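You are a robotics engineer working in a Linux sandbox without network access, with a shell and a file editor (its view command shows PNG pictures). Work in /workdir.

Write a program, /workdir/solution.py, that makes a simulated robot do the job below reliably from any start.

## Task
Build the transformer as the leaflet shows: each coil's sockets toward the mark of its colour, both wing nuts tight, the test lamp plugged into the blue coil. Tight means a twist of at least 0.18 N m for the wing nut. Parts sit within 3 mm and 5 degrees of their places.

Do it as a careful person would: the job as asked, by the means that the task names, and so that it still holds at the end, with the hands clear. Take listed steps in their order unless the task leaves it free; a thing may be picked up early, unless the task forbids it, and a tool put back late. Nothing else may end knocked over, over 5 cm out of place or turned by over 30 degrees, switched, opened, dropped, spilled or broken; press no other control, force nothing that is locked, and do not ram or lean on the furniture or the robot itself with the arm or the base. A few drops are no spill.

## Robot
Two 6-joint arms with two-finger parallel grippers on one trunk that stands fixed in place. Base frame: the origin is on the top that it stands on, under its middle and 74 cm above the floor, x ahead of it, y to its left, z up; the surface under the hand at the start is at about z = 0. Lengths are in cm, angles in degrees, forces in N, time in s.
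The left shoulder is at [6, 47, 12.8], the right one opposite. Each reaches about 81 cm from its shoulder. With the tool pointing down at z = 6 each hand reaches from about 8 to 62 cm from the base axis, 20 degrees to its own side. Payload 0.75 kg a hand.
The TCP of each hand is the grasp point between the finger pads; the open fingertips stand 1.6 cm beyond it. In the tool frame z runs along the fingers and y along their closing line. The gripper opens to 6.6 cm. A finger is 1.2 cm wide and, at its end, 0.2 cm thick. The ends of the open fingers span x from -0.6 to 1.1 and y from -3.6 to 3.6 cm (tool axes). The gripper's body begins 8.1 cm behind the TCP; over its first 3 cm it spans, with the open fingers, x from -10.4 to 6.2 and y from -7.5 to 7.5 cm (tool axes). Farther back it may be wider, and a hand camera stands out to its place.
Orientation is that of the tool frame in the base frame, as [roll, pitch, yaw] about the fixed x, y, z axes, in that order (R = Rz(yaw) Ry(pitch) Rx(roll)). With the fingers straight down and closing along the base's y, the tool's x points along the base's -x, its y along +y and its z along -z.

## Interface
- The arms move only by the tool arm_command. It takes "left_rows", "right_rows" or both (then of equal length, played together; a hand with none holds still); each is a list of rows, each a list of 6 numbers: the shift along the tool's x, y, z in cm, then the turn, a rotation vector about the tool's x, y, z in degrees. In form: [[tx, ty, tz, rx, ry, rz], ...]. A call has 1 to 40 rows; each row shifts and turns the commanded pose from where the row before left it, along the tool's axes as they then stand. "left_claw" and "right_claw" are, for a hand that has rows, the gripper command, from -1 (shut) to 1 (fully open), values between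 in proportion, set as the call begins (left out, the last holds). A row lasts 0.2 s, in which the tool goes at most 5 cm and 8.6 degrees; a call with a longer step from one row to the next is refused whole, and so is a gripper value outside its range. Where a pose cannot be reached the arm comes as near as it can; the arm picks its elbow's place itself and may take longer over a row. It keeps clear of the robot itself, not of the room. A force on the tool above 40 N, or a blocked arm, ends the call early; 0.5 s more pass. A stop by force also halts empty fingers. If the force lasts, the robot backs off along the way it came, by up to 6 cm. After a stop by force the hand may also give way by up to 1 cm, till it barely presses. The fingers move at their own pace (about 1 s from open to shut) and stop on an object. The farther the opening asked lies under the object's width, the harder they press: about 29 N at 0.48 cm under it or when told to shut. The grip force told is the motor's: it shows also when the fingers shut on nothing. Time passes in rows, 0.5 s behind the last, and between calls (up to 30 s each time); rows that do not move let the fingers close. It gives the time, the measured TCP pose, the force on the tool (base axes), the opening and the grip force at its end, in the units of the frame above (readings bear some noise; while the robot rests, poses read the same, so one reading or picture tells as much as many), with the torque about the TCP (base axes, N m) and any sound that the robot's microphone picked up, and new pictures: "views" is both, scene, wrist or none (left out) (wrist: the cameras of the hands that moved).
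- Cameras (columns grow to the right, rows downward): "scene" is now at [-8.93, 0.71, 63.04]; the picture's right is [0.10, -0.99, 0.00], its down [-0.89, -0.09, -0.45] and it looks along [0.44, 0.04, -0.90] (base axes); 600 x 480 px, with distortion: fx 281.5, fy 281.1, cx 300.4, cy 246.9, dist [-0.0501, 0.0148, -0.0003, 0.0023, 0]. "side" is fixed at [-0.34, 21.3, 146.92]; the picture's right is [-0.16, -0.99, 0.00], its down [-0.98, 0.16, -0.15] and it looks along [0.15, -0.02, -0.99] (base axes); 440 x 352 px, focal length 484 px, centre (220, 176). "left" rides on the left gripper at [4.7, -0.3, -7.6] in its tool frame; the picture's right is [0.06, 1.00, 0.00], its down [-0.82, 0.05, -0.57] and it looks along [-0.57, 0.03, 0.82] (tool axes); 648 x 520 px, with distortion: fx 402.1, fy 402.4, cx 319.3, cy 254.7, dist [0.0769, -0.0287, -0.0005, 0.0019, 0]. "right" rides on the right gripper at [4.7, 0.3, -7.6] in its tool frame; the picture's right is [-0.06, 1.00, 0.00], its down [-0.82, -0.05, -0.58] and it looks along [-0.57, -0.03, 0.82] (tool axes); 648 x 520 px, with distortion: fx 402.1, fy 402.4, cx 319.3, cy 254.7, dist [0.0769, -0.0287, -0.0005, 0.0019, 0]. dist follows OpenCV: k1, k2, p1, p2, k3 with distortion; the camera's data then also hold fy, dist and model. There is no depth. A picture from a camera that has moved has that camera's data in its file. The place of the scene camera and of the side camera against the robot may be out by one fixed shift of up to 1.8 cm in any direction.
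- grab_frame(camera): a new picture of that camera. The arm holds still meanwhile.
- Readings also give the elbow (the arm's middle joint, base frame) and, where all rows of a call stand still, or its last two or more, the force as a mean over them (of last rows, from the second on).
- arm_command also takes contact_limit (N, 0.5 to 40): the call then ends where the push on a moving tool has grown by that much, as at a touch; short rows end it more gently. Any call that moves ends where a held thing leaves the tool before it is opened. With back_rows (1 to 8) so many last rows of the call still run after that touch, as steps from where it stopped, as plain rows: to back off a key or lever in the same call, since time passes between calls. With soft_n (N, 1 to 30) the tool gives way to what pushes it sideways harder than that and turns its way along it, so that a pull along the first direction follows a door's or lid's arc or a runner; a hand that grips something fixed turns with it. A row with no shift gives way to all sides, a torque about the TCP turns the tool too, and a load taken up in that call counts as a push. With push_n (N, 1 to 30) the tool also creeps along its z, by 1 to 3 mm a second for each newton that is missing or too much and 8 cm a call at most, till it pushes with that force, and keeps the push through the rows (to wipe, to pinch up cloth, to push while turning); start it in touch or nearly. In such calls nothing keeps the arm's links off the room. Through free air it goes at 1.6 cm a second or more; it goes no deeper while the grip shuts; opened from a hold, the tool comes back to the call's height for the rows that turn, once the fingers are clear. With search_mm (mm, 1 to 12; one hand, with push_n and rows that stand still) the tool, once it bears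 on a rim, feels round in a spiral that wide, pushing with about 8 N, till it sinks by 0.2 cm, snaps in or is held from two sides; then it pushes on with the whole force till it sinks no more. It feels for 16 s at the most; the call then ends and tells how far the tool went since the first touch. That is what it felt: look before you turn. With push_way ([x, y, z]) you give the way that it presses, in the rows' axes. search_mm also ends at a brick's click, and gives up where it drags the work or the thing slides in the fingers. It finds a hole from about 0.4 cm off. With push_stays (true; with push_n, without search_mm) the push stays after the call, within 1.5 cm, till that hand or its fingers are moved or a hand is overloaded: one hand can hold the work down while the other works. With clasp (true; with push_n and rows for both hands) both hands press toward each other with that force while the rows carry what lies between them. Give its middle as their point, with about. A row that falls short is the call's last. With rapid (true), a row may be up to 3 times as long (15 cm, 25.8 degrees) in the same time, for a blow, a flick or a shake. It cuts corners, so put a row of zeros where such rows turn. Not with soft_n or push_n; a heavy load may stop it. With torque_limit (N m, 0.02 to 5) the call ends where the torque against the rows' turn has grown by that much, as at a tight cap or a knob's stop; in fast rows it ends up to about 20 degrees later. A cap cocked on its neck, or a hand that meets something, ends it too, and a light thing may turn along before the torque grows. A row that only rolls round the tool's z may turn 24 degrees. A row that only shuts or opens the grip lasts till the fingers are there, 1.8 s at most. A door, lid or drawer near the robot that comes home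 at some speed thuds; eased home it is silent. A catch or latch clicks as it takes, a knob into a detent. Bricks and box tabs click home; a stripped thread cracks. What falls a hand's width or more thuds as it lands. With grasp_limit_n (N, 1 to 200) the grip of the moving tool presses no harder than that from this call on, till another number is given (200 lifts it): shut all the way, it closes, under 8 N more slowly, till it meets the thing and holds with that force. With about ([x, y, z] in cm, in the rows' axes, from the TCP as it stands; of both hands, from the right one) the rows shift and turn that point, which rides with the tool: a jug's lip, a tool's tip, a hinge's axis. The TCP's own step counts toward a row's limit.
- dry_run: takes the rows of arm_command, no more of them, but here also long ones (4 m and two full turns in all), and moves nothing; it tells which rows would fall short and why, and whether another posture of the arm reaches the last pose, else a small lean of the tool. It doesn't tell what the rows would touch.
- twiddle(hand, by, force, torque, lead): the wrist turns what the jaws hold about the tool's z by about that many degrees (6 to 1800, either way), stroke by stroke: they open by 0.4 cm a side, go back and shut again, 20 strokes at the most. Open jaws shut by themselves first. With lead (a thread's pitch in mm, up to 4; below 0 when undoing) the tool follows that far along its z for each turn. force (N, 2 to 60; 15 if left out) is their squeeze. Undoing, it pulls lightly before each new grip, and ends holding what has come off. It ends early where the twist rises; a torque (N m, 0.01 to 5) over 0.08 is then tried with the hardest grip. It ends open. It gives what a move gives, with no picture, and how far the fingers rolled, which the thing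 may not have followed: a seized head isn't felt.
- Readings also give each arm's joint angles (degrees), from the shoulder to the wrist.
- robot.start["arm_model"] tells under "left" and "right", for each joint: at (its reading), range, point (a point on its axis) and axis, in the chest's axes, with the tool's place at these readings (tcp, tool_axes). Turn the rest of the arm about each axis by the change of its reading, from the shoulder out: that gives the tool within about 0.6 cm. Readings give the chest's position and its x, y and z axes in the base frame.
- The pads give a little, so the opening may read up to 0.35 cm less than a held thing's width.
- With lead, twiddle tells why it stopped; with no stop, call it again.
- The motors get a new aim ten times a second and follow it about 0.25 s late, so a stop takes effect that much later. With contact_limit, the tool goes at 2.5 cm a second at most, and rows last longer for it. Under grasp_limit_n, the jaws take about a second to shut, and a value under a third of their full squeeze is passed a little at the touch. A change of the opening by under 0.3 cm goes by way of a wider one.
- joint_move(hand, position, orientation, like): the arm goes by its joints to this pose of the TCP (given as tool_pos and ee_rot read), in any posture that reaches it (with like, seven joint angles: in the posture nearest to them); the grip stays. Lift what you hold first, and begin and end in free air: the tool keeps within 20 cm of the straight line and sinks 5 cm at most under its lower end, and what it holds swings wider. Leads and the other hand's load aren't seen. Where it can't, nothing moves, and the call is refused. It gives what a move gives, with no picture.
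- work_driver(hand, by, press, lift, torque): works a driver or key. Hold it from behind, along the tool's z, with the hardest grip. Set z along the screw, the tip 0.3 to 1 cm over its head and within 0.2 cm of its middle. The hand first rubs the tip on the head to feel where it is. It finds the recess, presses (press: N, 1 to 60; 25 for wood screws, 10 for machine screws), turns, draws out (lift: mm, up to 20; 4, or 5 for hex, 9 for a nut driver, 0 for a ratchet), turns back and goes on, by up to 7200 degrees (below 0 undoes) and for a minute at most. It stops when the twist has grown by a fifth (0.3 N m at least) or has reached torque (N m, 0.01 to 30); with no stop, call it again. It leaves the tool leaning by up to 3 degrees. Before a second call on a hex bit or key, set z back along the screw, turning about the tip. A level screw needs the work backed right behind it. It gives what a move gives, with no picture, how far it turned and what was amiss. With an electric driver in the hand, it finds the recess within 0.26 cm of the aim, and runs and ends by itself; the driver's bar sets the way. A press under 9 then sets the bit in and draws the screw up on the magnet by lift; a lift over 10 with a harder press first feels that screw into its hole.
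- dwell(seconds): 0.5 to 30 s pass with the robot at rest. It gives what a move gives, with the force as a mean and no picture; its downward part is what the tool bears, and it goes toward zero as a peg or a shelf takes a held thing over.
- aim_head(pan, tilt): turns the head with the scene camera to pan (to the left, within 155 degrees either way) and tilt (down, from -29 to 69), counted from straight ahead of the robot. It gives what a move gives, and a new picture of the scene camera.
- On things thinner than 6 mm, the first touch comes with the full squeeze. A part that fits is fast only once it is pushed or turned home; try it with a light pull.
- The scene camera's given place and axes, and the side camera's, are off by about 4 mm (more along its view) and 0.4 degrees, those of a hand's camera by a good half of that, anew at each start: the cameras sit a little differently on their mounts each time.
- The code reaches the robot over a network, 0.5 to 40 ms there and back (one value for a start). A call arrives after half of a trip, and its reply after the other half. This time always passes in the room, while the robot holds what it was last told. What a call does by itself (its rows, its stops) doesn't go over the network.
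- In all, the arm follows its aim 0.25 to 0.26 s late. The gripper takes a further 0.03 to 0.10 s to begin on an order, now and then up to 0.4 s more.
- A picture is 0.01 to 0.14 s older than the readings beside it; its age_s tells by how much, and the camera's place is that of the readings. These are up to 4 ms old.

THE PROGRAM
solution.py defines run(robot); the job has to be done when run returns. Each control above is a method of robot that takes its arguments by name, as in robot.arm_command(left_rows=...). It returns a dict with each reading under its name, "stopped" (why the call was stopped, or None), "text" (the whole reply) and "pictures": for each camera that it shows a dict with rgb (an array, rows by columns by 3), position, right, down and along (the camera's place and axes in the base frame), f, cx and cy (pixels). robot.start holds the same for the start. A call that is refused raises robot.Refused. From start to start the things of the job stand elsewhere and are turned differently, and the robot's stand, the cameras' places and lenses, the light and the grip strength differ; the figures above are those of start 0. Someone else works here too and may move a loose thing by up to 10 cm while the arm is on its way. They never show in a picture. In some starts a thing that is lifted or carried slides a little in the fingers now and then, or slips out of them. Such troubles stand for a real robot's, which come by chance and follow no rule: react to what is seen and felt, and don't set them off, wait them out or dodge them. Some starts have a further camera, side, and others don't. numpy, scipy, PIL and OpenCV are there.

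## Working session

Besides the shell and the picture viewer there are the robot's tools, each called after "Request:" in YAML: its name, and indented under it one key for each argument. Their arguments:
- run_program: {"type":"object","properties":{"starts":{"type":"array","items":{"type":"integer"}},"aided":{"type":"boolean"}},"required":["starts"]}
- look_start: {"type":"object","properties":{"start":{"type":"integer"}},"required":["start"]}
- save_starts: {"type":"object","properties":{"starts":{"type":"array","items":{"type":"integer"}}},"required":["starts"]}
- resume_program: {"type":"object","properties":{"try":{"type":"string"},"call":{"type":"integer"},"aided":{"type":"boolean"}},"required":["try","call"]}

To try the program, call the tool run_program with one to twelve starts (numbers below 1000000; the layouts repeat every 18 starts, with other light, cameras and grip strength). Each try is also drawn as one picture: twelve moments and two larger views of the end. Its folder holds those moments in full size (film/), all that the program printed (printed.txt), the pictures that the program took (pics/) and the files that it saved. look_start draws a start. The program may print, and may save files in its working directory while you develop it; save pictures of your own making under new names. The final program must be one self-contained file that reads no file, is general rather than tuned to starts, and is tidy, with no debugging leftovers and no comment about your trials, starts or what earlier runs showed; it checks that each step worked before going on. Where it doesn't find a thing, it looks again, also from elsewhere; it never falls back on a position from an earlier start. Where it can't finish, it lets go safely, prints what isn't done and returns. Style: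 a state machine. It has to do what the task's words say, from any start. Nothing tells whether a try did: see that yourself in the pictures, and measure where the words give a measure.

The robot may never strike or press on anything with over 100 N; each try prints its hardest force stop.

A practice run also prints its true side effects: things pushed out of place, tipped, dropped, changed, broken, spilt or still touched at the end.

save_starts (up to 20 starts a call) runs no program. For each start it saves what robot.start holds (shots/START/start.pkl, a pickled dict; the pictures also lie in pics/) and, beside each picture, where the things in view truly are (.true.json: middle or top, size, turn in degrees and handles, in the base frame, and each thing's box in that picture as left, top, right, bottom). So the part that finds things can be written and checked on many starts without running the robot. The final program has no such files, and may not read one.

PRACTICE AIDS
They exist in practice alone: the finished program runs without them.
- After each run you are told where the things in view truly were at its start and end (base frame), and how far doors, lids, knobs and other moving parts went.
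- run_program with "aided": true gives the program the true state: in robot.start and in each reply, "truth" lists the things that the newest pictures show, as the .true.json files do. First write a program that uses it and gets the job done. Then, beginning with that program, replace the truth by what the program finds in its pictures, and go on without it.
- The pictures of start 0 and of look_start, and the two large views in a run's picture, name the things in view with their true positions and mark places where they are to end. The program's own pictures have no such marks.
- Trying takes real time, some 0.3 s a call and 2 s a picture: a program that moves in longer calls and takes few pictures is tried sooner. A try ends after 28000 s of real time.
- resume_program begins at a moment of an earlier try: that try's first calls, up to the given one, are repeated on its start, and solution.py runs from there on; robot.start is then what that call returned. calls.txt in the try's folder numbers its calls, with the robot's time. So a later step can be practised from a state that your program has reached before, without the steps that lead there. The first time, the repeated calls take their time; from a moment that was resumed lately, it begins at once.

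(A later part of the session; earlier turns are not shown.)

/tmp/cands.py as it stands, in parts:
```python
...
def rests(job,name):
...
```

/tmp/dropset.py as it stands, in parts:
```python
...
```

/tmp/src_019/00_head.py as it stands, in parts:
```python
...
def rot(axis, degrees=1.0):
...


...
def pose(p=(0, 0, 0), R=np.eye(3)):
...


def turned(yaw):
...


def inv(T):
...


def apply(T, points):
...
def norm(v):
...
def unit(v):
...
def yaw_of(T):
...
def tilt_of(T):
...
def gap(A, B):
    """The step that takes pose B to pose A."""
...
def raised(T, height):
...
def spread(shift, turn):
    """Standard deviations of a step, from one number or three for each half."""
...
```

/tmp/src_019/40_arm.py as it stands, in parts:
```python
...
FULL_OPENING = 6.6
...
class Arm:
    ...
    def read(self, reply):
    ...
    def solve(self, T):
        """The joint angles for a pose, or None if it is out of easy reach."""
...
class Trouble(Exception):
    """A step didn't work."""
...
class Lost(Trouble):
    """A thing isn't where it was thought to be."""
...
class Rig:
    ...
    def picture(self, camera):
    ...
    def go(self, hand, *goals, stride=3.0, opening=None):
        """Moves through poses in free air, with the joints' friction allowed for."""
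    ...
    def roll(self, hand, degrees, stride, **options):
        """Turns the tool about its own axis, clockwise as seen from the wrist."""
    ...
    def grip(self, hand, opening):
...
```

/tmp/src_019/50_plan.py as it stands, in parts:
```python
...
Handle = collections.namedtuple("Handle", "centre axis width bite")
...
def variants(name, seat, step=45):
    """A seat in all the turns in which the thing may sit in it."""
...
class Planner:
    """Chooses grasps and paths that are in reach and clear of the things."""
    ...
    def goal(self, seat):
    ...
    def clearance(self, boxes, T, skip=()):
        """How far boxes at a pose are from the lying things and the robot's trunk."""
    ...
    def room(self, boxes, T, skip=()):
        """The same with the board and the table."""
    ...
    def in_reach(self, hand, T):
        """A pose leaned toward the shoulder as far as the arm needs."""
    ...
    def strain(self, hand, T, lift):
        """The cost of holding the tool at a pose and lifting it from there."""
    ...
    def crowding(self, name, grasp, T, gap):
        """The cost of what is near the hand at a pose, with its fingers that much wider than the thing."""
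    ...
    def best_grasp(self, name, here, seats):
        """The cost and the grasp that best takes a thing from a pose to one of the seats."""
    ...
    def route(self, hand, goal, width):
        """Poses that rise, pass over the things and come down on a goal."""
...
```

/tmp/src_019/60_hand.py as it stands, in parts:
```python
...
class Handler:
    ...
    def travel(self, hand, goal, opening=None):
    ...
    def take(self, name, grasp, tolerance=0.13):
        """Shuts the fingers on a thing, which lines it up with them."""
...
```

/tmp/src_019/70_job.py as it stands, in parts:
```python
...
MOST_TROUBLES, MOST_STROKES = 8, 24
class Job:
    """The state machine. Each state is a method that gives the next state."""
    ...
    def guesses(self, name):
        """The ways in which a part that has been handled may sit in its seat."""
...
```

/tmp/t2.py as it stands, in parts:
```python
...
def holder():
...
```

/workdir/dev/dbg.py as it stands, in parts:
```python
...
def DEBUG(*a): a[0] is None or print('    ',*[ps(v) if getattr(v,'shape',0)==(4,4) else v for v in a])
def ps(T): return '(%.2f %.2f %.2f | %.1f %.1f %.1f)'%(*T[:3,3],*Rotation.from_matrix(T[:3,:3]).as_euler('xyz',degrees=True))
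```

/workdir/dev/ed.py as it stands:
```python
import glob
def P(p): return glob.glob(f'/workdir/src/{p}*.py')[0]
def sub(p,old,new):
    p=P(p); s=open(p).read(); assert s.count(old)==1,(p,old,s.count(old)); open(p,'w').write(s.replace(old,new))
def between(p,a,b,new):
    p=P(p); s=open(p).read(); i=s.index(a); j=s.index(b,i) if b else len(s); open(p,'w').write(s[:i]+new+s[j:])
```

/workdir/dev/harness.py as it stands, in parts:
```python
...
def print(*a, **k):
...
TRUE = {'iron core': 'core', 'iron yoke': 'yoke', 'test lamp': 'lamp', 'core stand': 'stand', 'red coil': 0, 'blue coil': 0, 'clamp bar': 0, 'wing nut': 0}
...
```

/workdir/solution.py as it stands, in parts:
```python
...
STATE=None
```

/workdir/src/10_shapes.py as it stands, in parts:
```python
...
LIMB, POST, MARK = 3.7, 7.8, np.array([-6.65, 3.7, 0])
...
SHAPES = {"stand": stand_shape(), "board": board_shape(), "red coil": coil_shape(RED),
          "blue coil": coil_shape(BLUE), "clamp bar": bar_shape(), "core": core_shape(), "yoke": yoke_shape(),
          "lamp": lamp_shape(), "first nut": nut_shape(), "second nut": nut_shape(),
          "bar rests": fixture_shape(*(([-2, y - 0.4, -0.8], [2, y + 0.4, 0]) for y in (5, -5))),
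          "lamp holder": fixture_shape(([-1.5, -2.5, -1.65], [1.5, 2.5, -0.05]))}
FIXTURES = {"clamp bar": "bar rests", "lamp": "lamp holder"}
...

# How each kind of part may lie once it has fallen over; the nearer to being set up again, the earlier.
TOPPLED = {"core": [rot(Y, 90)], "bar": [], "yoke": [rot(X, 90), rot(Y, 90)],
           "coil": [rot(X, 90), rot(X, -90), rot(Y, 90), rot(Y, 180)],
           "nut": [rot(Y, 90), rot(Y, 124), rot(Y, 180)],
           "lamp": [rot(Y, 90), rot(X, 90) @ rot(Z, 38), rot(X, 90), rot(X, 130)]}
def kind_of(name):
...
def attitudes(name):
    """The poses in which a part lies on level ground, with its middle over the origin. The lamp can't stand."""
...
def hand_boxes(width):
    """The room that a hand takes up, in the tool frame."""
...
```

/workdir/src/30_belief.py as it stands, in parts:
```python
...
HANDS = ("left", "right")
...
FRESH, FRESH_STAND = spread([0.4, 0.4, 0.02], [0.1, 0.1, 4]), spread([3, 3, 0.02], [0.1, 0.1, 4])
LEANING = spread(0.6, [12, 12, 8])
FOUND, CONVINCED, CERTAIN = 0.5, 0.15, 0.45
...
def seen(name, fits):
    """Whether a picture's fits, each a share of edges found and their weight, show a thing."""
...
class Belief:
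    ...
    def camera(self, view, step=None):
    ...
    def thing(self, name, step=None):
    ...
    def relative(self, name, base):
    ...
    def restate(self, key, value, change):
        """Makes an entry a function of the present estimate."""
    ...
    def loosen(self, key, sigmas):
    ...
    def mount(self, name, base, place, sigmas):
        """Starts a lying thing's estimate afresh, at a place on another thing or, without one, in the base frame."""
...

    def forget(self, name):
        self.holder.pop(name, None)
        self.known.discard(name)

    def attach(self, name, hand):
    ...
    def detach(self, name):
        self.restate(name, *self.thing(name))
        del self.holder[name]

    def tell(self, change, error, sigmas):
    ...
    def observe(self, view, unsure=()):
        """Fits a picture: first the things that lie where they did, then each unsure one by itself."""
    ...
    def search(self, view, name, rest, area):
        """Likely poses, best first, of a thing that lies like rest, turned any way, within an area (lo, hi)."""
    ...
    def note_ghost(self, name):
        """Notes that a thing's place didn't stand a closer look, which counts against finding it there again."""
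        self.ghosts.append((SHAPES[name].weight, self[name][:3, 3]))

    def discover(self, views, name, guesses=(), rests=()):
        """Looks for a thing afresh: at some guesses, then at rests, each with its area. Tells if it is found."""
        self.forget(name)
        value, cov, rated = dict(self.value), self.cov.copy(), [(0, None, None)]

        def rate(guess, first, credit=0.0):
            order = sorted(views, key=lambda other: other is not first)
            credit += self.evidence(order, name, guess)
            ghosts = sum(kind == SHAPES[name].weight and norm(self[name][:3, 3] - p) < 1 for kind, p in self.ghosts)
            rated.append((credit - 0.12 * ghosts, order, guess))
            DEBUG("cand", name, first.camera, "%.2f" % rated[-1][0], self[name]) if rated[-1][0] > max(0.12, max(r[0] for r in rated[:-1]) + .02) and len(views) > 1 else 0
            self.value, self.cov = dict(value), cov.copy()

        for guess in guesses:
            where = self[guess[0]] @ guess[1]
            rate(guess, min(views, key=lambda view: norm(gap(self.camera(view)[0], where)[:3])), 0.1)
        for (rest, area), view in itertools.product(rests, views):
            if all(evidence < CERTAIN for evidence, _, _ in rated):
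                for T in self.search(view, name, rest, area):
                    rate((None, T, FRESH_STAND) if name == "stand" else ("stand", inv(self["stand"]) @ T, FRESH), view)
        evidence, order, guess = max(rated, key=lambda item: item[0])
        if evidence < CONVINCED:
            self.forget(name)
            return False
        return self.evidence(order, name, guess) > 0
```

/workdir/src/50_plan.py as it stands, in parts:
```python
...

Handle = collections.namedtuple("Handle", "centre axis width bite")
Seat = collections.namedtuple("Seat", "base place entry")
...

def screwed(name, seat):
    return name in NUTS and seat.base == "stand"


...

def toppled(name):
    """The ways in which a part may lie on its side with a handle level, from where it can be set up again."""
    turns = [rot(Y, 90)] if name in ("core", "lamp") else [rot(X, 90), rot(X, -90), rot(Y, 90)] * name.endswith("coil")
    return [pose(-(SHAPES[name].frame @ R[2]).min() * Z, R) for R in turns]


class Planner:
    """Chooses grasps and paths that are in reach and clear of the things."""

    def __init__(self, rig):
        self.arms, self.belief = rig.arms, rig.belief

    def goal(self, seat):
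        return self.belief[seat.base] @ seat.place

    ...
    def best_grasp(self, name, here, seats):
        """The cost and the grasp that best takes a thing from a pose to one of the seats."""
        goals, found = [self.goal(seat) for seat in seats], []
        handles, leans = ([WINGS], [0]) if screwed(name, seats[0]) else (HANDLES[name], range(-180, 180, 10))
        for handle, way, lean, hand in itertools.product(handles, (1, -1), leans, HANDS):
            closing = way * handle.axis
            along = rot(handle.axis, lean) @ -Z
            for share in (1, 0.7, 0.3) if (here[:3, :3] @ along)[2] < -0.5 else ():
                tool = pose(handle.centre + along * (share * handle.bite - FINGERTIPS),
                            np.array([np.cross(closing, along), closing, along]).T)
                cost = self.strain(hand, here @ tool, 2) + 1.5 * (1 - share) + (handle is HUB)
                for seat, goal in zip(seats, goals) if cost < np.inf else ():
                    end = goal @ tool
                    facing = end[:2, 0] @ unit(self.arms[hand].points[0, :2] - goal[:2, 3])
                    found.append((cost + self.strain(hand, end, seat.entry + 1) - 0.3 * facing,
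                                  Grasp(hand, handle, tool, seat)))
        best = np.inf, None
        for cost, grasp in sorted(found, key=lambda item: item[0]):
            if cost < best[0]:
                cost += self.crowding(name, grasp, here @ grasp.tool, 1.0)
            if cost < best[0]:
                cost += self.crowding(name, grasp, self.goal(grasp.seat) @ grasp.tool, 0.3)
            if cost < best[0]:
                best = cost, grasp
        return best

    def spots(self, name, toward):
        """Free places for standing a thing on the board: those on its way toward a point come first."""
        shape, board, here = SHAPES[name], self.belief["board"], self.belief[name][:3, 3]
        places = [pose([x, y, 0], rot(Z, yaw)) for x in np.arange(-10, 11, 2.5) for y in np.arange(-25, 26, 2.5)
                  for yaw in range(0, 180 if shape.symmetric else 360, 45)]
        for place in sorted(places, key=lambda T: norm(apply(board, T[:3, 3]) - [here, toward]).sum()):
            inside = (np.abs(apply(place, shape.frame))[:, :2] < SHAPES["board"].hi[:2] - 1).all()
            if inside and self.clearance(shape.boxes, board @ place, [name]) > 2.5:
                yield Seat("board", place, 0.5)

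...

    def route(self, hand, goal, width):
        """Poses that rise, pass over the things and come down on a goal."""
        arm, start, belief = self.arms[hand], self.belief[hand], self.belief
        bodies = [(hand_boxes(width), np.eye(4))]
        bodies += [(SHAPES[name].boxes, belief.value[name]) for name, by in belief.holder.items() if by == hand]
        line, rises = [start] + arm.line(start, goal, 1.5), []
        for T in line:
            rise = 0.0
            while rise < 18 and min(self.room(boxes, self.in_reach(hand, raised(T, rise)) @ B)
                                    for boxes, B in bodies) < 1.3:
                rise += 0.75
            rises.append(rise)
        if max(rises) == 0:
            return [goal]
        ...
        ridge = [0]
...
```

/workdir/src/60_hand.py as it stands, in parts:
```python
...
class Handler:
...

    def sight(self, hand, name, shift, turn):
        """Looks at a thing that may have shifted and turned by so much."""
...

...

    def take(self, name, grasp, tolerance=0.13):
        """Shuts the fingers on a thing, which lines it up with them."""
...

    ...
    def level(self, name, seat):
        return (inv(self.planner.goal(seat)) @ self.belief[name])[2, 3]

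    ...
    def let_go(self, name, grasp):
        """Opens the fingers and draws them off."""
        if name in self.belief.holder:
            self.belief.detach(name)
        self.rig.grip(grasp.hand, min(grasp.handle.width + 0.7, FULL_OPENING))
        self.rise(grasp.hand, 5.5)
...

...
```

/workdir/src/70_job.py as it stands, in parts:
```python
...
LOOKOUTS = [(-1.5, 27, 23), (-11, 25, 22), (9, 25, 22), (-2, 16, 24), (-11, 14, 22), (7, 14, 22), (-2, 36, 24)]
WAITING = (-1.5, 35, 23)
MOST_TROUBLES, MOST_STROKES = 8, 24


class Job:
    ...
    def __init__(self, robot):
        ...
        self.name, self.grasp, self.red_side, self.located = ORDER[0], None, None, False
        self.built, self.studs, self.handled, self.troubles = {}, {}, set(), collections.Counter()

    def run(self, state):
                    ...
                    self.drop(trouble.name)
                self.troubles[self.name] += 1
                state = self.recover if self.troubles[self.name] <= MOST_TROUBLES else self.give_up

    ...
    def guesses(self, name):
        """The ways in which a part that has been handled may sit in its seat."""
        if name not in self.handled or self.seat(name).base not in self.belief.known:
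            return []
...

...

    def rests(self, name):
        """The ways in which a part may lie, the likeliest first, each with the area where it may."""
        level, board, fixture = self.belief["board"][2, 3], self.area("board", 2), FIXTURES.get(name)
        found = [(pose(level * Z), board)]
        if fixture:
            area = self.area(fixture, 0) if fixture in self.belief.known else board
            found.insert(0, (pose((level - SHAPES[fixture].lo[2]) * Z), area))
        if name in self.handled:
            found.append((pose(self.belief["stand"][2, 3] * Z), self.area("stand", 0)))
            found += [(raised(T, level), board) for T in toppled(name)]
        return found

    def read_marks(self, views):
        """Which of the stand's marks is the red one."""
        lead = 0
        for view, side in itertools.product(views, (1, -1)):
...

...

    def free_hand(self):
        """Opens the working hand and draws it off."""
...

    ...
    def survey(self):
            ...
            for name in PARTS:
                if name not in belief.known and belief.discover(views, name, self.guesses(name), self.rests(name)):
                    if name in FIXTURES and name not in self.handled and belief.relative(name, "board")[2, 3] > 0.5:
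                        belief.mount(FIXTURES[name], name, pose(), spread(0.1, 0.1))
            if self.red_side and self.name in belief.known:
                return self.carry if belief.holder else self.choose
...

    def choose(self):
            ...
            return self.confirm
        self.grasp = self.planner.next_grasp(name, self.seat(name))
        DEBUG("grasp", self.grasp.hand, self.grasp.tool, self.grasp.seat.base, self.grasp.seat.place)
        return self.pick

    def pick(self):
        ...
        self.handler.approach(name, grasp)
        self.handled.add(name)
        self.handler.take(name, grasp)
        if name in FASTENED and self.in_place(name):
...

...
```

```bash
cd /workdir && pkill -f cands.py; cat > /tmp/dd.py <<'E'
import re,glob,numpy as np
rows=[]
for d in sorted(glob.glob('/workdir/runs/020_*')):
    txt=open(d+'/dev.txt').read()
    for m in re.finditer(r'DROP ([a-z ]+) \((\S+) (\S+) (\S+) \|.*?== STATE (\d+) dropped .*?\n((?:   TRUE[^\n]*\n)*)',txt,re.S):
        p=np.array([float(m[i]) for i in (2,3,4)])
        tr=[(np.array(eval(a)),float(b),float(c)) for a,b,c in re.findall(r'TRUE [a-z ]+(\[.*?\]) (\S+) (\S+)',m[6])]
        if not tr: rows.append((m[1].split()[-1],d[-6:],m[5],'none')); continue
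        t=min(tr,key=lambda t:np.linalg.norm((t[0]-p)[:2]))
        rows.append((m[1].split()[-1],d[-6:],m[5],'from z %.1f dist %.1f z %.1f tilt %.0f at %s'%(p[2],np.linalg.norm((t[0]-p)[:2]),t[0][2],t[2],t[0][:2])))
for r in sorted(rows): print(*r)
E
python /tmp/dd.py
```

```text
bar start1 93 from z 14.9 dist 0.6 z 4.0 tilt 22 at [28.2 -9.9]
bar start2 92 from z 14.9 dist 0.8 z 2.9 tilt 9 at [ 28.7 -17.6]
bar start5 95 from z 12.7 dist 0.3 z 2.8 tilt 5 at [ 29.1 -21.1]
coil start0 107 from z 9.3 dist 2.3 z 3.6 tilt 90 at [19.4 23.2]
coil start0 91 from z 11.5 dist 1.8 z 3.1 tilt 0 at [20.  16.7]
coil start1 112 from z 5.4 dist 1.2 z 3.1 tilt 0 at [24.8 18.7]
coil start1 128 from z 4.6 dist 1.2 z 3.1 tilt 0 at [24.1 26.4]
coil start2 108 from z 8.8 dist 1.3 z 3.1 tilt 0 at [24.6 12.8]
coil start2 124 from z 10.8 dist 1.5 z 7.3 tilt 0 at [24.7 13.8]
coil start4 102 from z 4.3 dist 1.4 z 3.1 tilt 0 at [24.8 13.7]
coil start4 119 from z 14.1 dist 1.6 z 6.6 tilt 32 at [25.1  9.3]
coil start5 112 from z 6.8 dist 1.3 z 3.1 tilt 0 at [24.6 13.3]
coil start5 128 from z 11.5 dist 1.7 z 7.3 tilt 0 at [24.8 12.4]
coil start6 105 from z 12.3 dist 0.8 z 7.3 tilt 0 at [25.8 12.1]
coil start6 89 from z 7.6 dist 1.3 z 3.1 tilt 0 at [24.7 13.1]
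coil start7 100 from z 11.3 dist 0.4 z 3.1 tilt 0 at [24.7 11.6]
coil start7 116 from z 4.5 dist 0.7 z 3.1 tilt 0 at [24.5 21.4]
coil start8 103 from z 4.5 dist 1.2 z 3.1 tilt 0 at [24.8 13.3]
coil start8 119 from z 14.5 dist 1.3 z 6.8 tilt 26 at [24.8  9.1]
lamp start0 57 from z 11.9 dist 5.4 z 3.6 tilt 90 at [15.7 -7.3]
lamp start1 58 from z 13.3 dist 1.5 z 3.6 tilt 38 at [24.7 -8.7]
lamp start2 57 from z 14.4 dist 6.8 z 2.8 tilt 130 at [ 26.3 -18.4]
lamp start4 57 from z 7.1 dist 4.2 z 2.8 tilt 130 at [ 22.8 -20.2]
lamp start5 57 from z 14.0 dist 11.4 z 1.9 tilt 90 at [ 26.1 -24.5]
lamp start6 57 from z 11.4 dist 4.5 z 2.8 tilt 130 at [ 23.8 -21.9]
lamp start7 54 from z 7.5 dist 4.7 z 2.8 tilt 130 at [ 22.8 -18.9]
lamp start8 57 from z 8.5 dist 2.6 z 1.9 tilt 90 at [ 20.1 -23. ]
nut start0 124 from z 15.0 dist 4.7 z 2.0 tilt 0 at [16.8 -9. ]
nut start0 25 from z 9.7 dist 0.6 z 2.0 tilt 0 at [16.8 -9. ]
nut start0 41 from z 6.4 dist 0.4 z 2.0 tilt 0 at [ 18.7 -13.8]
nut start1 25 from z 8.0 dist 0.8 z 2.0 tilt 0 at [21.9 -9.6]
nut start1 42 from z 14.7 dist 3.5 z 2.0 tilt 0 at [21.9 -9.6]
nut start2 25 from z 13.0 dist 0.9 z 3.8 tilt 0 at [ 23.7 -10.9]
nut start2 41 from z 6.3 dist 0.4 z 2.0 tilt 0 at [ 23.5 -18.9]
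nut start4 135 from z 10.9 dist 0.2 z 2.2 tilt 15 at [ 25.  -13.7]
nut start4 25 from z 9.9 dist 0.5 z 2.0 tilt 0 at [ 21.8 -14.5]
nut start4 41 from z 11.0 dist 0.6 z 2.0 tilt 0 at [ 24.5 -15. ]
nut start5 144 from z 6.6 dist 0.2 z 2.4 tilt 27 at [ 24.4 -17.6]
nut start5 25 from z 4.8 dist 0.2 z 2.0 tilt 0 at [ 23.6 -20. ]
nut start5 41 from z 12.2 dist 4.9 z 1.8 tilt 90 at [ 22.4 -17.7]
nut start6 121 from z 5.5 dist 0.2 z 2.0 tilt 0 at [ 24.6 -16.1]
nut start6 25 from z 10.7 dist 0.4 z 2.0 tilt 0 at [ 21.7 -13.9]
nut start6 41 from z 10.1 dist 0.2 z 2.0 tilt 0 at [ 24.4 -16.1]
nut start7 132 from z 15.2 dist 0.4 z 3.8 tilt 0 at [ 23.1 -10.6]
nut start7 25 from z 13.9 dist 0.9 z 3.8 tilt 0 at [ 23.1 -10.6]
nut start8 135 from z 5.8 dist 0.5 z 2.0 tilt 0 at [ 24.6 -16.5]
nut start8 25 from z 10.8 dist 0.4 z 2.0 tilt 0 at [ 21.8 -13.5]
nut start8 41 from z 8.6 dist 0.4 z 2.0 tilt 0 at [ 24. -17.]
yoke start0 75 from z 11.7 dist 0.7 z 3.0 tilt 12 at [ 28.5 -10.4]
yoke start1 76 from z 12.6 dist 1.2 z 2.4 tilt 54 at [32.2 -8.4]
yoke start2 73 from z 12.7 dist 0.9 z 2.0 tilt 90 at [ 32.4 -13.1]
yoke start4 73 from z 5.7 dist 0.2 z 2.0 tilt 0 at [ 36.1 -23.2]
yoke start5 74 from z 13.3 dist 0.4 z 3.1 tilt 37 at [ 32.1 -13. ]
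yoke start6 73 from z 6.8 dist 0.3 z 2.0 tilt 0 at [ 35.4 -21.4]
yoke start7 70 from z 5.7 dist 0.7 z 2.0 tilt 0 at [ 36.1 -23.3]
yoke start8 73 from z 6.9 dist 0.4 z 2.0 tilt 0 at [ 35.6 -21.7]
```

```bash
cd /workdir && cat > /tmp/e1.py <<'E'
from ed import *
sub('10','"nut": [rot(Y, 90), rot(Y, 124), rot(Y, 180)],','"nut": [rot(Y, 34), rot(Y, 90), rot(Y, 124), rot(Y, 180)],')
sub('10','# How each kind of part may lie once it has fallen over; the nearer to being set up again, the earlier.',
 '# How each kind of part may lie once it has fallen over, and slants from which it tips into a handier attitude.\n# The nearer to being set up again, the earlier.')
sub('30','''    def forget(self, name):
        self.holder.pop(name, None)
        self.known.discard(name)
''','''    def forget(self, name):
        self.detach(name)
        self.known.discard(name)
''')
sub('30','''        self.restate(name, *self.thing(name))
        del self.holder[name]
''','''        self.restate(name, *self.thing(name))
        self.holder.pop(name, None)
''')
between('30','    def discover(','',
'''    def discover(self, views, name, guesses=(), rests=(), may_lean=False):
        """Looks for a thing afresh: at some guesses, then at rests, each with its area. Tells if it is found."""
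        self.forget(name)
        value, cov, rated, slants = dict(self.value), self.cov.copy(), [(0, None, None)], []

        def rate(guess, first, credit=0.0):
            order = sorted(views, key=lambda other: other is not first)
            credit += self.evidence(order, name, guess)
            ghosts = sum(kind == kind_of(name) and norm(self[name][:3, 3] - p) < 1 for kind, p in self.ghosts)
            rated.append((credit - 0.12 * ghosts, order, guess))
            DEBUG("cand", name, first.camera, "%.2f" % rated[-1][0], self[name], guess[2] is LEANING) if rated[-1][0] > max(0.12, max(r[0] for r in rated[:-1]) + .02) and len(views) > 1 else 0
            self.value, self.cov = dict(value), cov.copy()

        def uncertain(_):
            return all(evidence < CERTAIN for evidence, _, _ in rated)

        for guess in guesses:
            where = self[guess[0]] @ guess[1]
            rate(guess, min(views, key=lambda view: norm(gap(self.camera(view)[0], where)[:3])), 0.1)
        for (rest, area), view in itertools.takewhile(uncertain, itertools.product(rests, views)):
            for rank, T in enumerate(self.search(view, name, rest, area)):
                place = inv(self["stand"]) @ T
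                rate((None, T, FRESH_STAND) if name == "stand" else ("stand", place, FRESH), view)
                slants += [(place, view)] if may_lean and rank < 3 else []
        for place, view in itertools.takewhile(uncertain, slants):
            rate(("stand", place, LEANING), view, -0.13)
        evidence, order, guess = max(rated, key=lambda item: item[0])
        if evidence < CONVINCED:
            self.forget(name)
            return False
        return self.evidence(order, name, guess) > 0
''')
sub('30','self.ghosts.append((SHAPES[name].weight, self[name][:3, 3]))','self.ghosts.append((kind_of(name), self[name][:3, 3]))')

between('50','Handle = ','def screwed','''Handle = collections.namedtuple("Handle", "centre axis width bite cost", defaults=[0])
Seat = collections.namedtuple("Seat", "base place entry")
Grasp = collections.namedtuple("Grasp", "hand handle tool seat")
FINGERTIPS, WRIST, REACH = 1.62, 20.0, 59.0
TRUNK = np.array([[[-6.0, -6, 0], [6, 6, 60]]])
EASY, DEAD_END = 3, 12

WINGS, HUB = Handle([0, 0, 1.15], Y, 3.4, 0.8), Handle([0, 0, 0.6], X, 1.5, 0.25, 1)
HANDLES = {"core": [Handle([0, k * LIMB, 5.1], Y, 2.0, 1.0) for k in (1, -1)],
           "coil": [Handle([0, 0, 3.2], axis, 5.2, 1.0) for axis in (X, Y)],
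           "yoke": [Handle([0, 0, 1], axis, 2.0, 0.65) for axis in (X, Z)],
           "bar": [Handle([0, 0, 0.4], X, 2.0, 0.3)],
           "nut": [WINGS, HUB],
           "lamp": [Handle([0, 0, 0.95], Y, 3.6, 0.6), Handle([0, 0, 0.95], X, 1.66, 0.6, 6)]}


''')
between('50','def toppled','class Planner','')
sub('50','(HANDLES[name], range(-180, 180, 10))','(HANDLES[kind_of(name)], range(0, 360, 10))')
sub('50','along = rot(handle.axis, lean) @ -Z','along = rot(handle.axis, lean) @ -np.roll(handle.axis, 1)')
sub('50','+ 1.5 * (1 - share) + (handle is HUB)','+ 1.5 * (1 - share) + handle.cost')
between('50','    def spots(','    def route(','''    def spots(self, name, attitude, toward):
        """Some free places for laying a thing on the board, on its way toward a point."""
        shape, board, here = SHAPES[name], self.belief["board"], self.belief[name][:3, 3]
        yaws = range(0, 180 if shape.symmetric and tilt_of(attitude) < 1 else 360, 45)
        places = [pose([x, y, 0], rot(Z, yaw)) @ attitude
                  for x in np.arange(-10, 11, 2.5) for y in np.arange(-25, 26, 2.5) for yaw in yaws]
        places.sort(key=lambda T: norm(apply(board, T[:3, 3]) - [here, toward]).sum())
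        free = (Seat("board", place, 0.5) for place in places
                if (np.abs(apply(place, shape.frame))[:, :2] < SHAPES["board"].hi[:2] - 1).all()
                and self.clearance(shape.boxes, board @ place, [name]) > 2.5)
        return list(itertools.islice(free, 0, 180, 3))

    def next_grasp(self, name, seat):
        """The grasp that takes a thing to its seat, or else to a place and an attitude that are nearer to that."""
        here, goals = self.belief[name], variants(name, seat)
        best, onward = self.best_grasp(name, here, goals), goals
        for attitude in attitudes(name):
            if best[0] < EASY or onward is not goals and best[1]:
                break
            spots = self.spots(name, attitude, self.goal(seat)[:3, 3])
            for spot in spots:
                cost, grasp = self.best_grasp(name, here, variants(name, spot))
                if cost + 2 < best[0]:
                    cost += 2 + min(self.best_grasp(name, self.goal(spot), onward)[0], DEAD_END)
                    best = min(best, (cost, grasp), key=lambda way: way[0])
            onward = [turn for spot in spots[::4] for turn in variants(name, spot)] + onward
        if not best[1]:
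            raise Lost(name, "seems to lie where no grasp takes it to its place")
        return best[1]

    def nearest_spot(self, name, grasp):
        """A place for laying a held thing down."""
        def cost(seat):
            T = self.goal(seat) @ inv(self.belief.value[name])
            swing = abs(gap(T, self.belief[grasp.hand])[5])
            return self.strain(grasp.hand, T, 2) + self.crowding(name, grasp, T, 1.0) + swing / 180

        for attitude in attitudes(name):
            spots = self.spots(name, attitude, self.belief[name][:3, 3])
            seat = min((turn for spot in spots for turn in variants(name, spot)), key=cost, default=None)
            if seat and cost(seat) < np.inf:
                return seat
        raise Trouble(f"there is no place to lay the {name} down")

''')
sub('60','return (inv(self.planner.goal(seat)) @ self.belief[name])[2, 3]','return self.belief[name][2, 3] - self.planner.goal(seat)[2, 3]')
between('60','    def sight(self','    def take(','''    def glance(self, hand, name, shift, turn):
        """Looks at a thing that may have shifted and turned by so much. Tells whether it is seen."""
        self.belief.loosen(name, spread(shift, turn))
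        return seen(name, self.belief.observe(self.rig.picture(hand), [name]))

    def sight(self, hand, name, shift, turn):
        if not self.glance(hand, name, shift, turn):
            raise Lost(name, "isn't where it was")

    def approach(self, name, grasp):
        """Brings the open fingers round a thing."""
        rig, belief, hand = self.rig, self.belief, grasp.hand
        self.travel(hand, self.planner.in_reach(hand, raised(belief[name] @ grasp.tool, 5)), FULL_OPENING)
        self.sight(hand, name, [0.3, 0.3, 0.02], [0.1, 0.1, 3])
        rig.go(hand, raised(belief[name] @ grasp.tool, 2.5), raised(belief[name] @ grasp.tool, 0.5), stride=1.2,
               opening=min(grasp.handle.width + 1.6, FULL_OPENING))
        self.glance(hand, name, [0.1, 0.1, 0.01], [0.1, 0.1, 1])

''')
sub('60','''        if name in self.belief.holder:
            self.belief.detach(name)
        self.rig.grip(grasp.hand, min(grasp.handle.width + 0.7''','''        self.belief.detach(name)
        self.rig.grip(grasp.hand, min(grasp.handle.width + 0.7''')
sub('70','MOST_TROUBLES, MOST_STROKES = 8, 24','MOST_TROUBLES, MOST_PICKS, MOST_STROKES = 10, 12, 24')
sub('70','''        self.built, self.studs, self.handled, self.troubles = {}, {}, set(), collections.Counter()''',
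'''        self.built, self.studs = {}, {}
        self.picks, self.mishaps = collections.Counter(), collections.defaultdict(list)''')
sub('70','''                self.troubles[self.name] += 1
                state = self.recover if self.troubles[self.name] <= MOST_TROUBLES else self.give_up''',
'''                self.mishaps[self.name].append(self.belief[self.name][:2, 3])
                state = self.recover if len(self.mishaps[self.name]) <= MOST_TROUBLES else self.give_up''')
sub('70','if name not in self.handled or self.seat(name).base','if not self.picks[name] or self.seat(name).base')
between('70','    def rests(self','    def read_marks','''    def rests(self, name):
        """The ways in which a part may lie, the likeliest first, each with the area where it may."""
        belief, fixture, mishaps = self.belief, FIXTURES.get(name), self.mishaps[name]
        level, board = belief["board"][2, 3], self.area("board", 2)
        found = [(pose(level * Z), board)]
        if fixture:
            area = self.area(fixture, 0) if fixture in belief.known else board
            found.insert(0, (pose((level - SHAPES[fixture].lo[2]) * Z), area))
        if mishaps:
            near = np.array([np.min(mishaps, 0) - FALL_RANGE, np.max(mishaps, 0) + FALL_RANGE])
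            grounds = [(level, near), (belief["stand"][2, 3], np.clip(near, *self.area("stand", 0)))]
            found += [(raised(T, height), area) for T in attitudes(name) for height, area in grounds]
        return found

''')
sub('70','WAITING = (-1.5, 35, 23)\n','WAITING = (-1.5, 35, 23)\nFALL_RANGE = 12\n')
sub('70','''                if name not in belief.known and belief.discover(views, name, self.guesses(name), self.rests(name)):
                    if name in FIXTURES and name not in self.handled and belief.relative(name, "board")[2, 3] > 0.5:
                        belief.mount(FIXTURES[name], name, pose(), spread(0.1, 0.1))
''','''                if name not in belief.known:
                    self.look_for(name, views)
''')
sub('70','''    def free_hand(self):''','''    def look_for(self, name, views):
        """Looks for a part. One that lies raised and untouched also shows where its fixture is."""
        belief = self.belief
        found = belief.discover(views, name, self.guesses(name), self.rests(name), bool(self.mishaps[name]))
        if found and name in FIXTURES and not self.picks[name] and belief.relative(name, "board")[2, 3] > 0.5:
            belief.mount(FIXTURES[name], name, pose(), spread(0.1, 0.1))

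    def free_hand(self):''')
sub('70','        self.handled.add(name)\n','        self.picks[name] += 1\n')
sub('70','''        self.grasp = self.planner.next_grasp(name, self.seat(name))
''','''        if self.picks[name] == MOST_PICKS:
            return self.give_up
        self.grasp = self.planner.next_grasp(name, self.seat(name))
''')
E
PYTHONPATH=dev python /tmp/e1.py && python dev/mk.py job && grep -n "handled\|troubles" src/*.py dev/*.py
```

```text
1914 lines
src/70_job.py:86:        """The ways in which a part that has been handled may sit in its seat."""
dev/drop.py:18:            H.approach(name, grasp); job.handled.add(name); H.take(name, grasp); H.rise(hand, 2.5)
```

```bash
cd /workdir && cat > /tmp/e1.py <<'E'
from ed import *
between('50','        best, onward = self.best_grasp','        if not best[1]:','''        best = self.best_grasp(name, here, goals)
        for attitude in attitudes(name) if best[0] > EASY else ():
            spots = self.spots(name, attitude, self.goal(seat)[:3, 3])
            for spot in spots:
                cost, grasp = self.best_grasp(name, here, variants(name, spot))
                if cost + 2 < best[0]:
                    cost += 2 + min(self.best_grasp(name, self.goal(spot), goals)[0], DEAD_END)
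                    best = min(best, (cost, grasp), key=lambda way: way[0])
            if best[1]:
                break
            goals = [turn for spot in spots[::4] for turn in variants(name, spot)] + goals
''')
E
PYTHONPATH=dev python /tmp/e1.py; cat > /tmp/plantest.py <<'E'
exec(open('/workdir/dev/ld.py').read())
import re
DEBUG=lambda *a:None
def job_at(run,name):
    txt=open(glob.glob(f'/workdir/runs/{run}*')[0]+'/dev.txt').read()
    n=int(re.search(r'== STATE (\d+) pick '+name,txt)[1]); rig=state(run,n)
    job=Job.__new__(Job); job.__dict__.update(rig.more['job']); job.rig=rig; job.belief=rig.belief; job.planner=Planner(rig); return job
rng=np.random.default_rng(int(sys.argv[1]))
for name in sys.argv[2:]:
  for ai,att in enumerate(attitudes(name)):
    for rep in range(3):
        job=job_at(['019_start6','019_start0','019_start19'][rep],name); B=job.belief; P=job.planner
        while 1:
            T=pose([rng.uniform(-10,10),rng.uniform(-22,22),0],rot(Z,rng.uniform(0,360)))@att
            if P.clearance(SHAPES[name].boxes,B['board']@T,[name])>0.7: break
        B.mount(name,'board',T,FRESH); s='%s att%d (%.0f %.0f y%.0f):'%(name,ai,*T[:2,3],yaw_of(T))
        for k in range(6):
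            t=time.process_time()
            try: g=P.next_grasp(name,job.seat(name))
            except Trouble as e: s+=' FAIL %.0fs'%(time.process_time()-t); break
            lean=lambda T:np.degrees(np.arccos(-T[2,2]))
            s+=' [%s %s %.0f/%.0f ->%s %.0f %.0fs]'%(g.hand[0],'XYZ'[np.argmax(g.handle.axis)],lean(B[name]@g.tool),lean(P.goal(g.seat)@g.tool),g.seat.base,tilt_of(g.seat.place),time.process_time()-t)
            if g.seat.base!='board': break
            T=g.seat.place
            for i,j in ((1,0),) if 'nut' in name else ((1,0),) if name=='lamp' else ():
                A=attitudes(name)
                if abs(abs(T[2,:3]@A[i][2,:3])-1)<1e-3 or abs(abs((T@turned(180))[2,:3]@A[i][2,:3])-1)<1e-3:
                    up=T[2,:3]; tgt=min([A[j][2,:3],(A[j]@turned(180))[2,:3]],key=lambda u:-u@up)
                    ax=np.cross(tgt,up); R=T[:3,:3]@rot(unit(ax),np.degrees(np.arcsin(norm(ax))))
                    T=pose([*T[:2,3],A[j][2,3]],R)
            B.mount(name,'board',T,FRESH)
        print(s,flush=True)
E
export OPENBLAS_NUM_THREADS=1; (timeout 560 python /tmp/plantest.py 0 "first nut" lamp core > /tmp/p0.txt 2>&1 &); timeout 560 python /tmp/plantest.py 0 yoke "red coil" "clamp bar"; cat /tmp/p0.txt
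```

```text
yoke att0 (-10 14 y-31): [r X 0/0 ->core 0 0s]
yoke att0 (9 14 y1): [l X 0/0 ->core 0 0s]
yoke att0 (7 -21 y-97): [r X 0/0 ->core 0 0s]
yoke att1 (-6 15 y-165): [r X 50/40 ->core 0 0s]
yoke att1 (10 8 y-126): [l X 50/40 ->core 0 0s]
yoke att1 (3 -4 y49): [r X 50/40 ->core 0 0s]
yoke att2 (-9 16 y-77): [r Z 40/50 ->board 90 11s] [r X 50/40 ->core 0 0s]
yoke att2 (-6 16 y21): [l Z 20/20 ->board 90 21s] [l Z 40/50 ->board 90 13s] [l X 50/40 ->core 0 0s]
yoke att2 (5 -12 y19): [r Z 40/50 ->board 90 9s] [r X 40/50 ->core 0 0s]
red coil att0 (-7 5 y-26): [r X 0/0 ->core 0 0s]
red coil att0 (9 -3 y-87): [l X 10/10 ->core 0 0s]
red coil att0 (8 -18 y-98): [r X 20/20 ->core 0 0s]
red coil att1 (-9 8 y-139): [r X 40/50 ->board 0 1s] [l X 0/0 ->core 0 0s]
red coil att1 (7 2 y-26): [l X 0/0 ->board 90 8s] [l X 40/50 ->core 0 0s]
red coil att1 (7 -10 y45): [r X 40/50 ->board 0 1s] [l X 0/0 ->core 0 0s]
red coil att2 (-8 -7 y28): [r X 40/50 ->board 0 1s] [l X 0/0 ->core 0 0s]
red coil att2 (8 -19 y-49): [r X 40/50 ->board 0 1s] [l X 0/0 ->core 0 0s]
red coil att2 (9 3 y124): [l X 0/0 ->board 90 9s] [l X 50/40 ->board 0 1s] [l X 0/0 ->core 0 0s]
red coil att3 (9 16 y-120): [r Y 20/20 ->board 90 9s] [l Y 50/40 ->board 0 1s] [l X 0/0 ->core 0 0s]
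red coil att3 (9 21 y-91): [l Y 50/40 ->board 0 2s] [l X 0/0 ->core 0 0s]
red coil att3 (6 -13 y51): [r Y 0/0 ->board 90 6s] [l Y 50/40 ->board 0 2s] [l X 0/0 ->core 0 0s]
red coil att4 (-7 6 y0): [r X 40/50 ->board 90 3s] [l X 50/40 ->core 0 0s]
red coil att4 (6 -19 y0): [r X 40/50 ->board 90 6s] [l X 40/50 ->board 0 2s] [l X 0/0 ->core 0 0s]
red coil att4 (6 -1 y0): [l X 40/50 ->board 90 5s] [l X 50/40 ->core 0 0s]
clamp bar att0 (-9 -19 y-47): [l X 0/0 ->stand 0 0s]
clamp bar att0 (6 -0 y-4): [l X 0/0 ->stand 0 0s]
clamp bar att0 (-6 20 y-72): [l X 0/0 ->stand 0 0s]
first nut att0 (-10 14 y-31): [r Y 0/0 ->stand 0 0s]
first nut att0 (9 14 y1): [l Y 0/0 ->stand 0 0s]
first nut att0 (7 -21 y-97): [r Y 0/0 ->stand 0 0s]
first nut att1 (-6 16 y-165): [r Y 34/0 ->stand 0 0s]
first nut att1 (10 9 y-126): [l Y 34/0 ->stand 0 0s]
first nut att1 (3 -5 y49): [l Y 44/10 ->board 0 5s] [r Y 0/0 ->stand 0 0s]
first nut att2 (-9 16 y-77): [r Y 40/50 ->board 0 4s] [r Y 0/0 ->stand 0 0s]
first nut att2 (-6 16 y21): [l Y 40/50 ->board 0 3s] [l Y 0/0 ->stand 0 0s]
first nut att2 (5 -12 y19): [r Y 10/46 ->board 34 8s] [r Y 0/0 ->stand 0 0s]
first nut att3 (-3 -14 y33): [l Y 6/40 ->board 90 20s] [l Y 40/50 ->board 0 3s] [r Y 0/0 ->stand 0 0s]
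```

```bash
sleep 280; cat /tmp/p0.txt | tail -n +10
```

```text
first nut att3 (-3 -14 y33): [l Y 6/40 ->board 90 20s] [l Y 40/50 ->board 0 3s] [r Y 0/0 ->stand 0 0s]
first nut att3 (-5 19 y131): [l Y 4/30 ->board 90 57s] [l Y 30/26 ->board 34 15s] [l Y 0/0 ->stand 0 0s]
first nut att3 (-0 20 y180): [l Y 34/56 ->board 34 7s] [l Y 0/0 ->board 0 2s] [r Y 0/0 ->stand 0 0s]
first nut att4 (9 -17 y0): [l Y 50/40 ->board 90 27s] [l Y 40/50 ->board 0 3s] [r Y 0/0 ->stand 0 0s]
first nut att4 (9 21 y0): [l Y 20/36 ->board 124 60s] [l Y 4/30 ->board 90 50s] [l Y 40/50 ->board 0 4s] [l Y 0/0 ->stand 0 0s]
first nut att4 (7 21 y0): [l Y 50/40 ->board 90 30s] [l Y 50/40 ->board 0 2s] [r Y 0/0 ->stand 0 0s]
lamp att0 (-8 22 y-40): [r Y 0/0 ->board 90 5s] [r Y 0/0 ->board 90 6s] [r Y 0/0 ->board 90 6s] [r Y 0/0 ->board 90 6s] [r Y 0/0 ->board 90 6s] [r Y 0/0 ->board 90 6s]
lamp att0 (6 -3 y84): [l Y 0/0 ->board 90 6s] [l Y 0/0 ->board 90 7s] [l Y 0/0 ->board 90 7s] [l Y 0/0 ->board 90 7s] [l Y 0/0 ->board 90 7s] [l Y 0/0 ->board 90 7s]
lamp att0 (6 17 y96): [l Y 40/50 ->blue coil 0 5s]
```

```bash
cd /workdir; cat /tmp/p0.txt | tail -n +19; cat > /tmp/t1.py <<'E'
import sys; sys.argv=['',0]
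exec(open('/tmp/plantest.py').read())
name='lamp'
for run in ['019_start6','019_start0','019_start19']:
    job=job_at(run,name); B=job.belief; P=job.planner; goal=P.goal(job.seat(name)); print(run,ps(goal))
    for handle in HANDLES['lamp']:
      for hand in HANDS:
        for way in (1,-1):
            s='%s %s %2d:'%('XYZ'[np.argmax(handle.axis)],hand[0],way)
            for lean in range(-50,51,10):
                closing=way*handle.axis; along=rot(handle.axis,lean)@-Z
                tool=pose(handle.centre+along*(handle.bite-FINGERTIPS),np.array([np.cross(closing,along),closing,along]).T); T=goal@tool
                s+=' %3d:%5.2f%s%s'%(lean,P.room(hand_boxes(handle.width+.3),T,[name]),'k' if P.arms[hand].solve(T) is None else ' ','r' if P.strain(hand,T,2.3)==np.inf else ' ')
            print(s)
E
OPENBLAS_NUM_THREADS=1 python /tmp/t1.py
```

```text
lamp att1 (-8 9 y-101): [r X 42/42 ->board 90 19s] [r Y 0/0 ->board 90 5s] [r Y 0/0 ->board 90 5s] [r Y 0/0 ->board 90 6s] [r Y 0/0 ->board 90 6s] [r Y 0/0 ->board 90 6s]
019_start6 (22.59 -5.98 6.51 | 0.2 0.0 0.2)
Y l  1: -50:-1.78   -40:-0.17   -30:-0.08   -20: 0.05   -10: 0.20     0: 0.12    10:-0.90 r  20:-1.15 r  30:-1.23kr  40:-1.27kr  50:-1.27kr
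Y l -1: -50:-1.78   -40:-1.04   -30: 0.07   -20: 0.25   -10: 0.19     0:-0.01    10:-0.66 r  20:-1.15 r  30:-1.23kr  40:-1.27kr  50:-1.27kr
Y r  1: -50:-1.78   -40:-0.17   -30:-0.08   -20: 0.05   -10: 0.20     0: 0.12    10:-0.90    20:-1.15    30:-1.23    40:-1.27    50:-1.27  
Y r -1: -50:-1.78   -40:-1.04   -30: 0.07   -20: 0.25   -10: 0.19     0:-0.01    10:-0.66    20:-1.15    30:-1.23    40:-1.27    50:-1.27  
X l  1: -50:-1.59   -40:-0.81   -30:-0.81   -20:-0.74   -10:-0.65     0:-0.52    10:-0.70kr  20:-0.69kr  30:-0.81kr  40:-0.81kr  50:-0.81kr
X l -1: -50:-1.59   -40:-0.81   -30:-0.81   -20:-0.69   -10:-0.70     0:-0.52    10:-0.65kr  20:-0.74kr  30:-0.81kr  40:-0.81kr  50:-0.81kr
X r  1: -50:-1.59kr -40:-0.81k  -30:-0.81   -20:-0.74   -10:-0.65     0:-0.52    10:-0.70    20:-0.69    30:-0.81    40:-0.81    50:-0.81  
X r -1: -50:-1.59kr -40:-0.81k  -30:-0.81   -20:-0.69   -10:-0.70     0:-0.52    10:-0.65    20:-0.74    30:-0.81    40:-0.81    50:-0.81  
019_start0 (17.40 -1.07 6.52 | -0.2 0.1 2.2)
Y l  1: -50:-2.60   -40:-1.76   -30:-0.52   -20: 0.05   -10: 0.20     0: 0.02    10:-0.90    20:-1.12    30:-1.12    40:-1.24    50:-1.24  
Y l -1: -50:-5.13   -40:-5.24   -30:-5.19   -20:-3.58   -10:-1.52     0:-0.01    10:-0.76    20:-1.11    30:-1.12    40:-1.24    50:-1.24  
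Y r  1: -50:-2.60   -40:-1.76   -30:-0.52   -20: 0.05   -10: 0.20     0: 0.02    10:-0.90    20:-1.12    30:-1.12    40:-1.24    50:-1.24  
Y r -1: -50:-5.13   -40:-5.24   -30:-5.19   -20:-3.58   -10:-1.52     0:-0.01    10:-0.76    20:-1.11    30:-1.12    40:-1.24    50:-1.24  
X l  1: -50:-1.59k  -40:-0.81   -30:-0.81   -20:-0.74   -10:-0.65     0:-0.52    10:-0.70    20:-0.69    30:-0.81kr  40:-0.81kr  50:-0.81kr
X l -1: -50:-1.59k  -40:-0.81   -30:-0.81   -20:-0.69   -10:-0.70     0:-0.52k   10:-0.65k   20:-0.74k   30:-0.81kr  40:-0.81kr  50:-0.81kr
X r  1: -50:-1.59kr -40:-0.81kr -30:-0.81 r -20:-0.74   -10:-0.65     0:-0.52    10:-0.70    20:-0.69    30:-0.81    40:-0.81    50:-0.81  
X r -1: -50:-1.59kr -40:-0.81kr -30:-0.81 r -20:-0.69   -10:-0.70     0:-0.52    10:-0.65    20:-0.74    30:-0.81    40:-0.81    50:-0.81  
019_start19 (22.25 -0.98 6.49 | 0.1 -0.1 0.4)
Y l  1: -50:-0.23   -40:-0.17   -30:-0.08   -20: 0.05   -10: 0.20     0: 0.08    10:-0.92    20:-1.15    30:-1.17    40:-1.22    50:-1.22  
Y l -1: -50:-1.97   -40:-1.40   -30:-0.31   -20: 0.25   -10: 0.19     0:-0.01    10:-0.70    20:-1.11    30:-1.17    40:-1.22    50:-1.22  
Y r  1: -50:-0.23   -40:-0.17   -30:-0.08   -20: 0.05   -10: 0.20     0: 0.08    10:-0.92    20:-1.15    30:-1.17    40:-1.22    50:-1.22  
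Y r -1: -50:-1.97   -40:-1.40   -30:-0.31   -20: 0.25   -10: 0.19     0:-0.01    10:-0.70    20:-1.11    30:-1.17    40:-1.22    50:-1.22  
X l  1: -50:-1.63   -40:-0.81   -30:-0.81   -20:-0.74   -10:-0.65     0:-0.52    10:-0.70    20:-0.69 r  30:-0.81kr  40:-0.81kr  50:-0.81kr
X l -1: -50:-1.63   -40:-0.81   -30:-0.81   -20:-0.69   -10:-0.70     0:-0.52    10:-0.65    20:-0.74 r  30:-0.81kr  40:-0.81kr  50:-0.81kr
X r  1: -50:-1.63kr -40:-0.81kr -30:-0.81kr -20:-0.74   -10:-0.65     0:-0.52    10:-0.70    20:-0.69    30:-0.81    40:-0.81    50:-0.81  
X r -1: -50:-1.63kr -40:-0.81kr -30:-0.81kr -20:-0.69   -10:-0.70     0:-0.52    10:-0.65    20:-0.74    30:-0.81    40:-0.81    50:-0.81  
```

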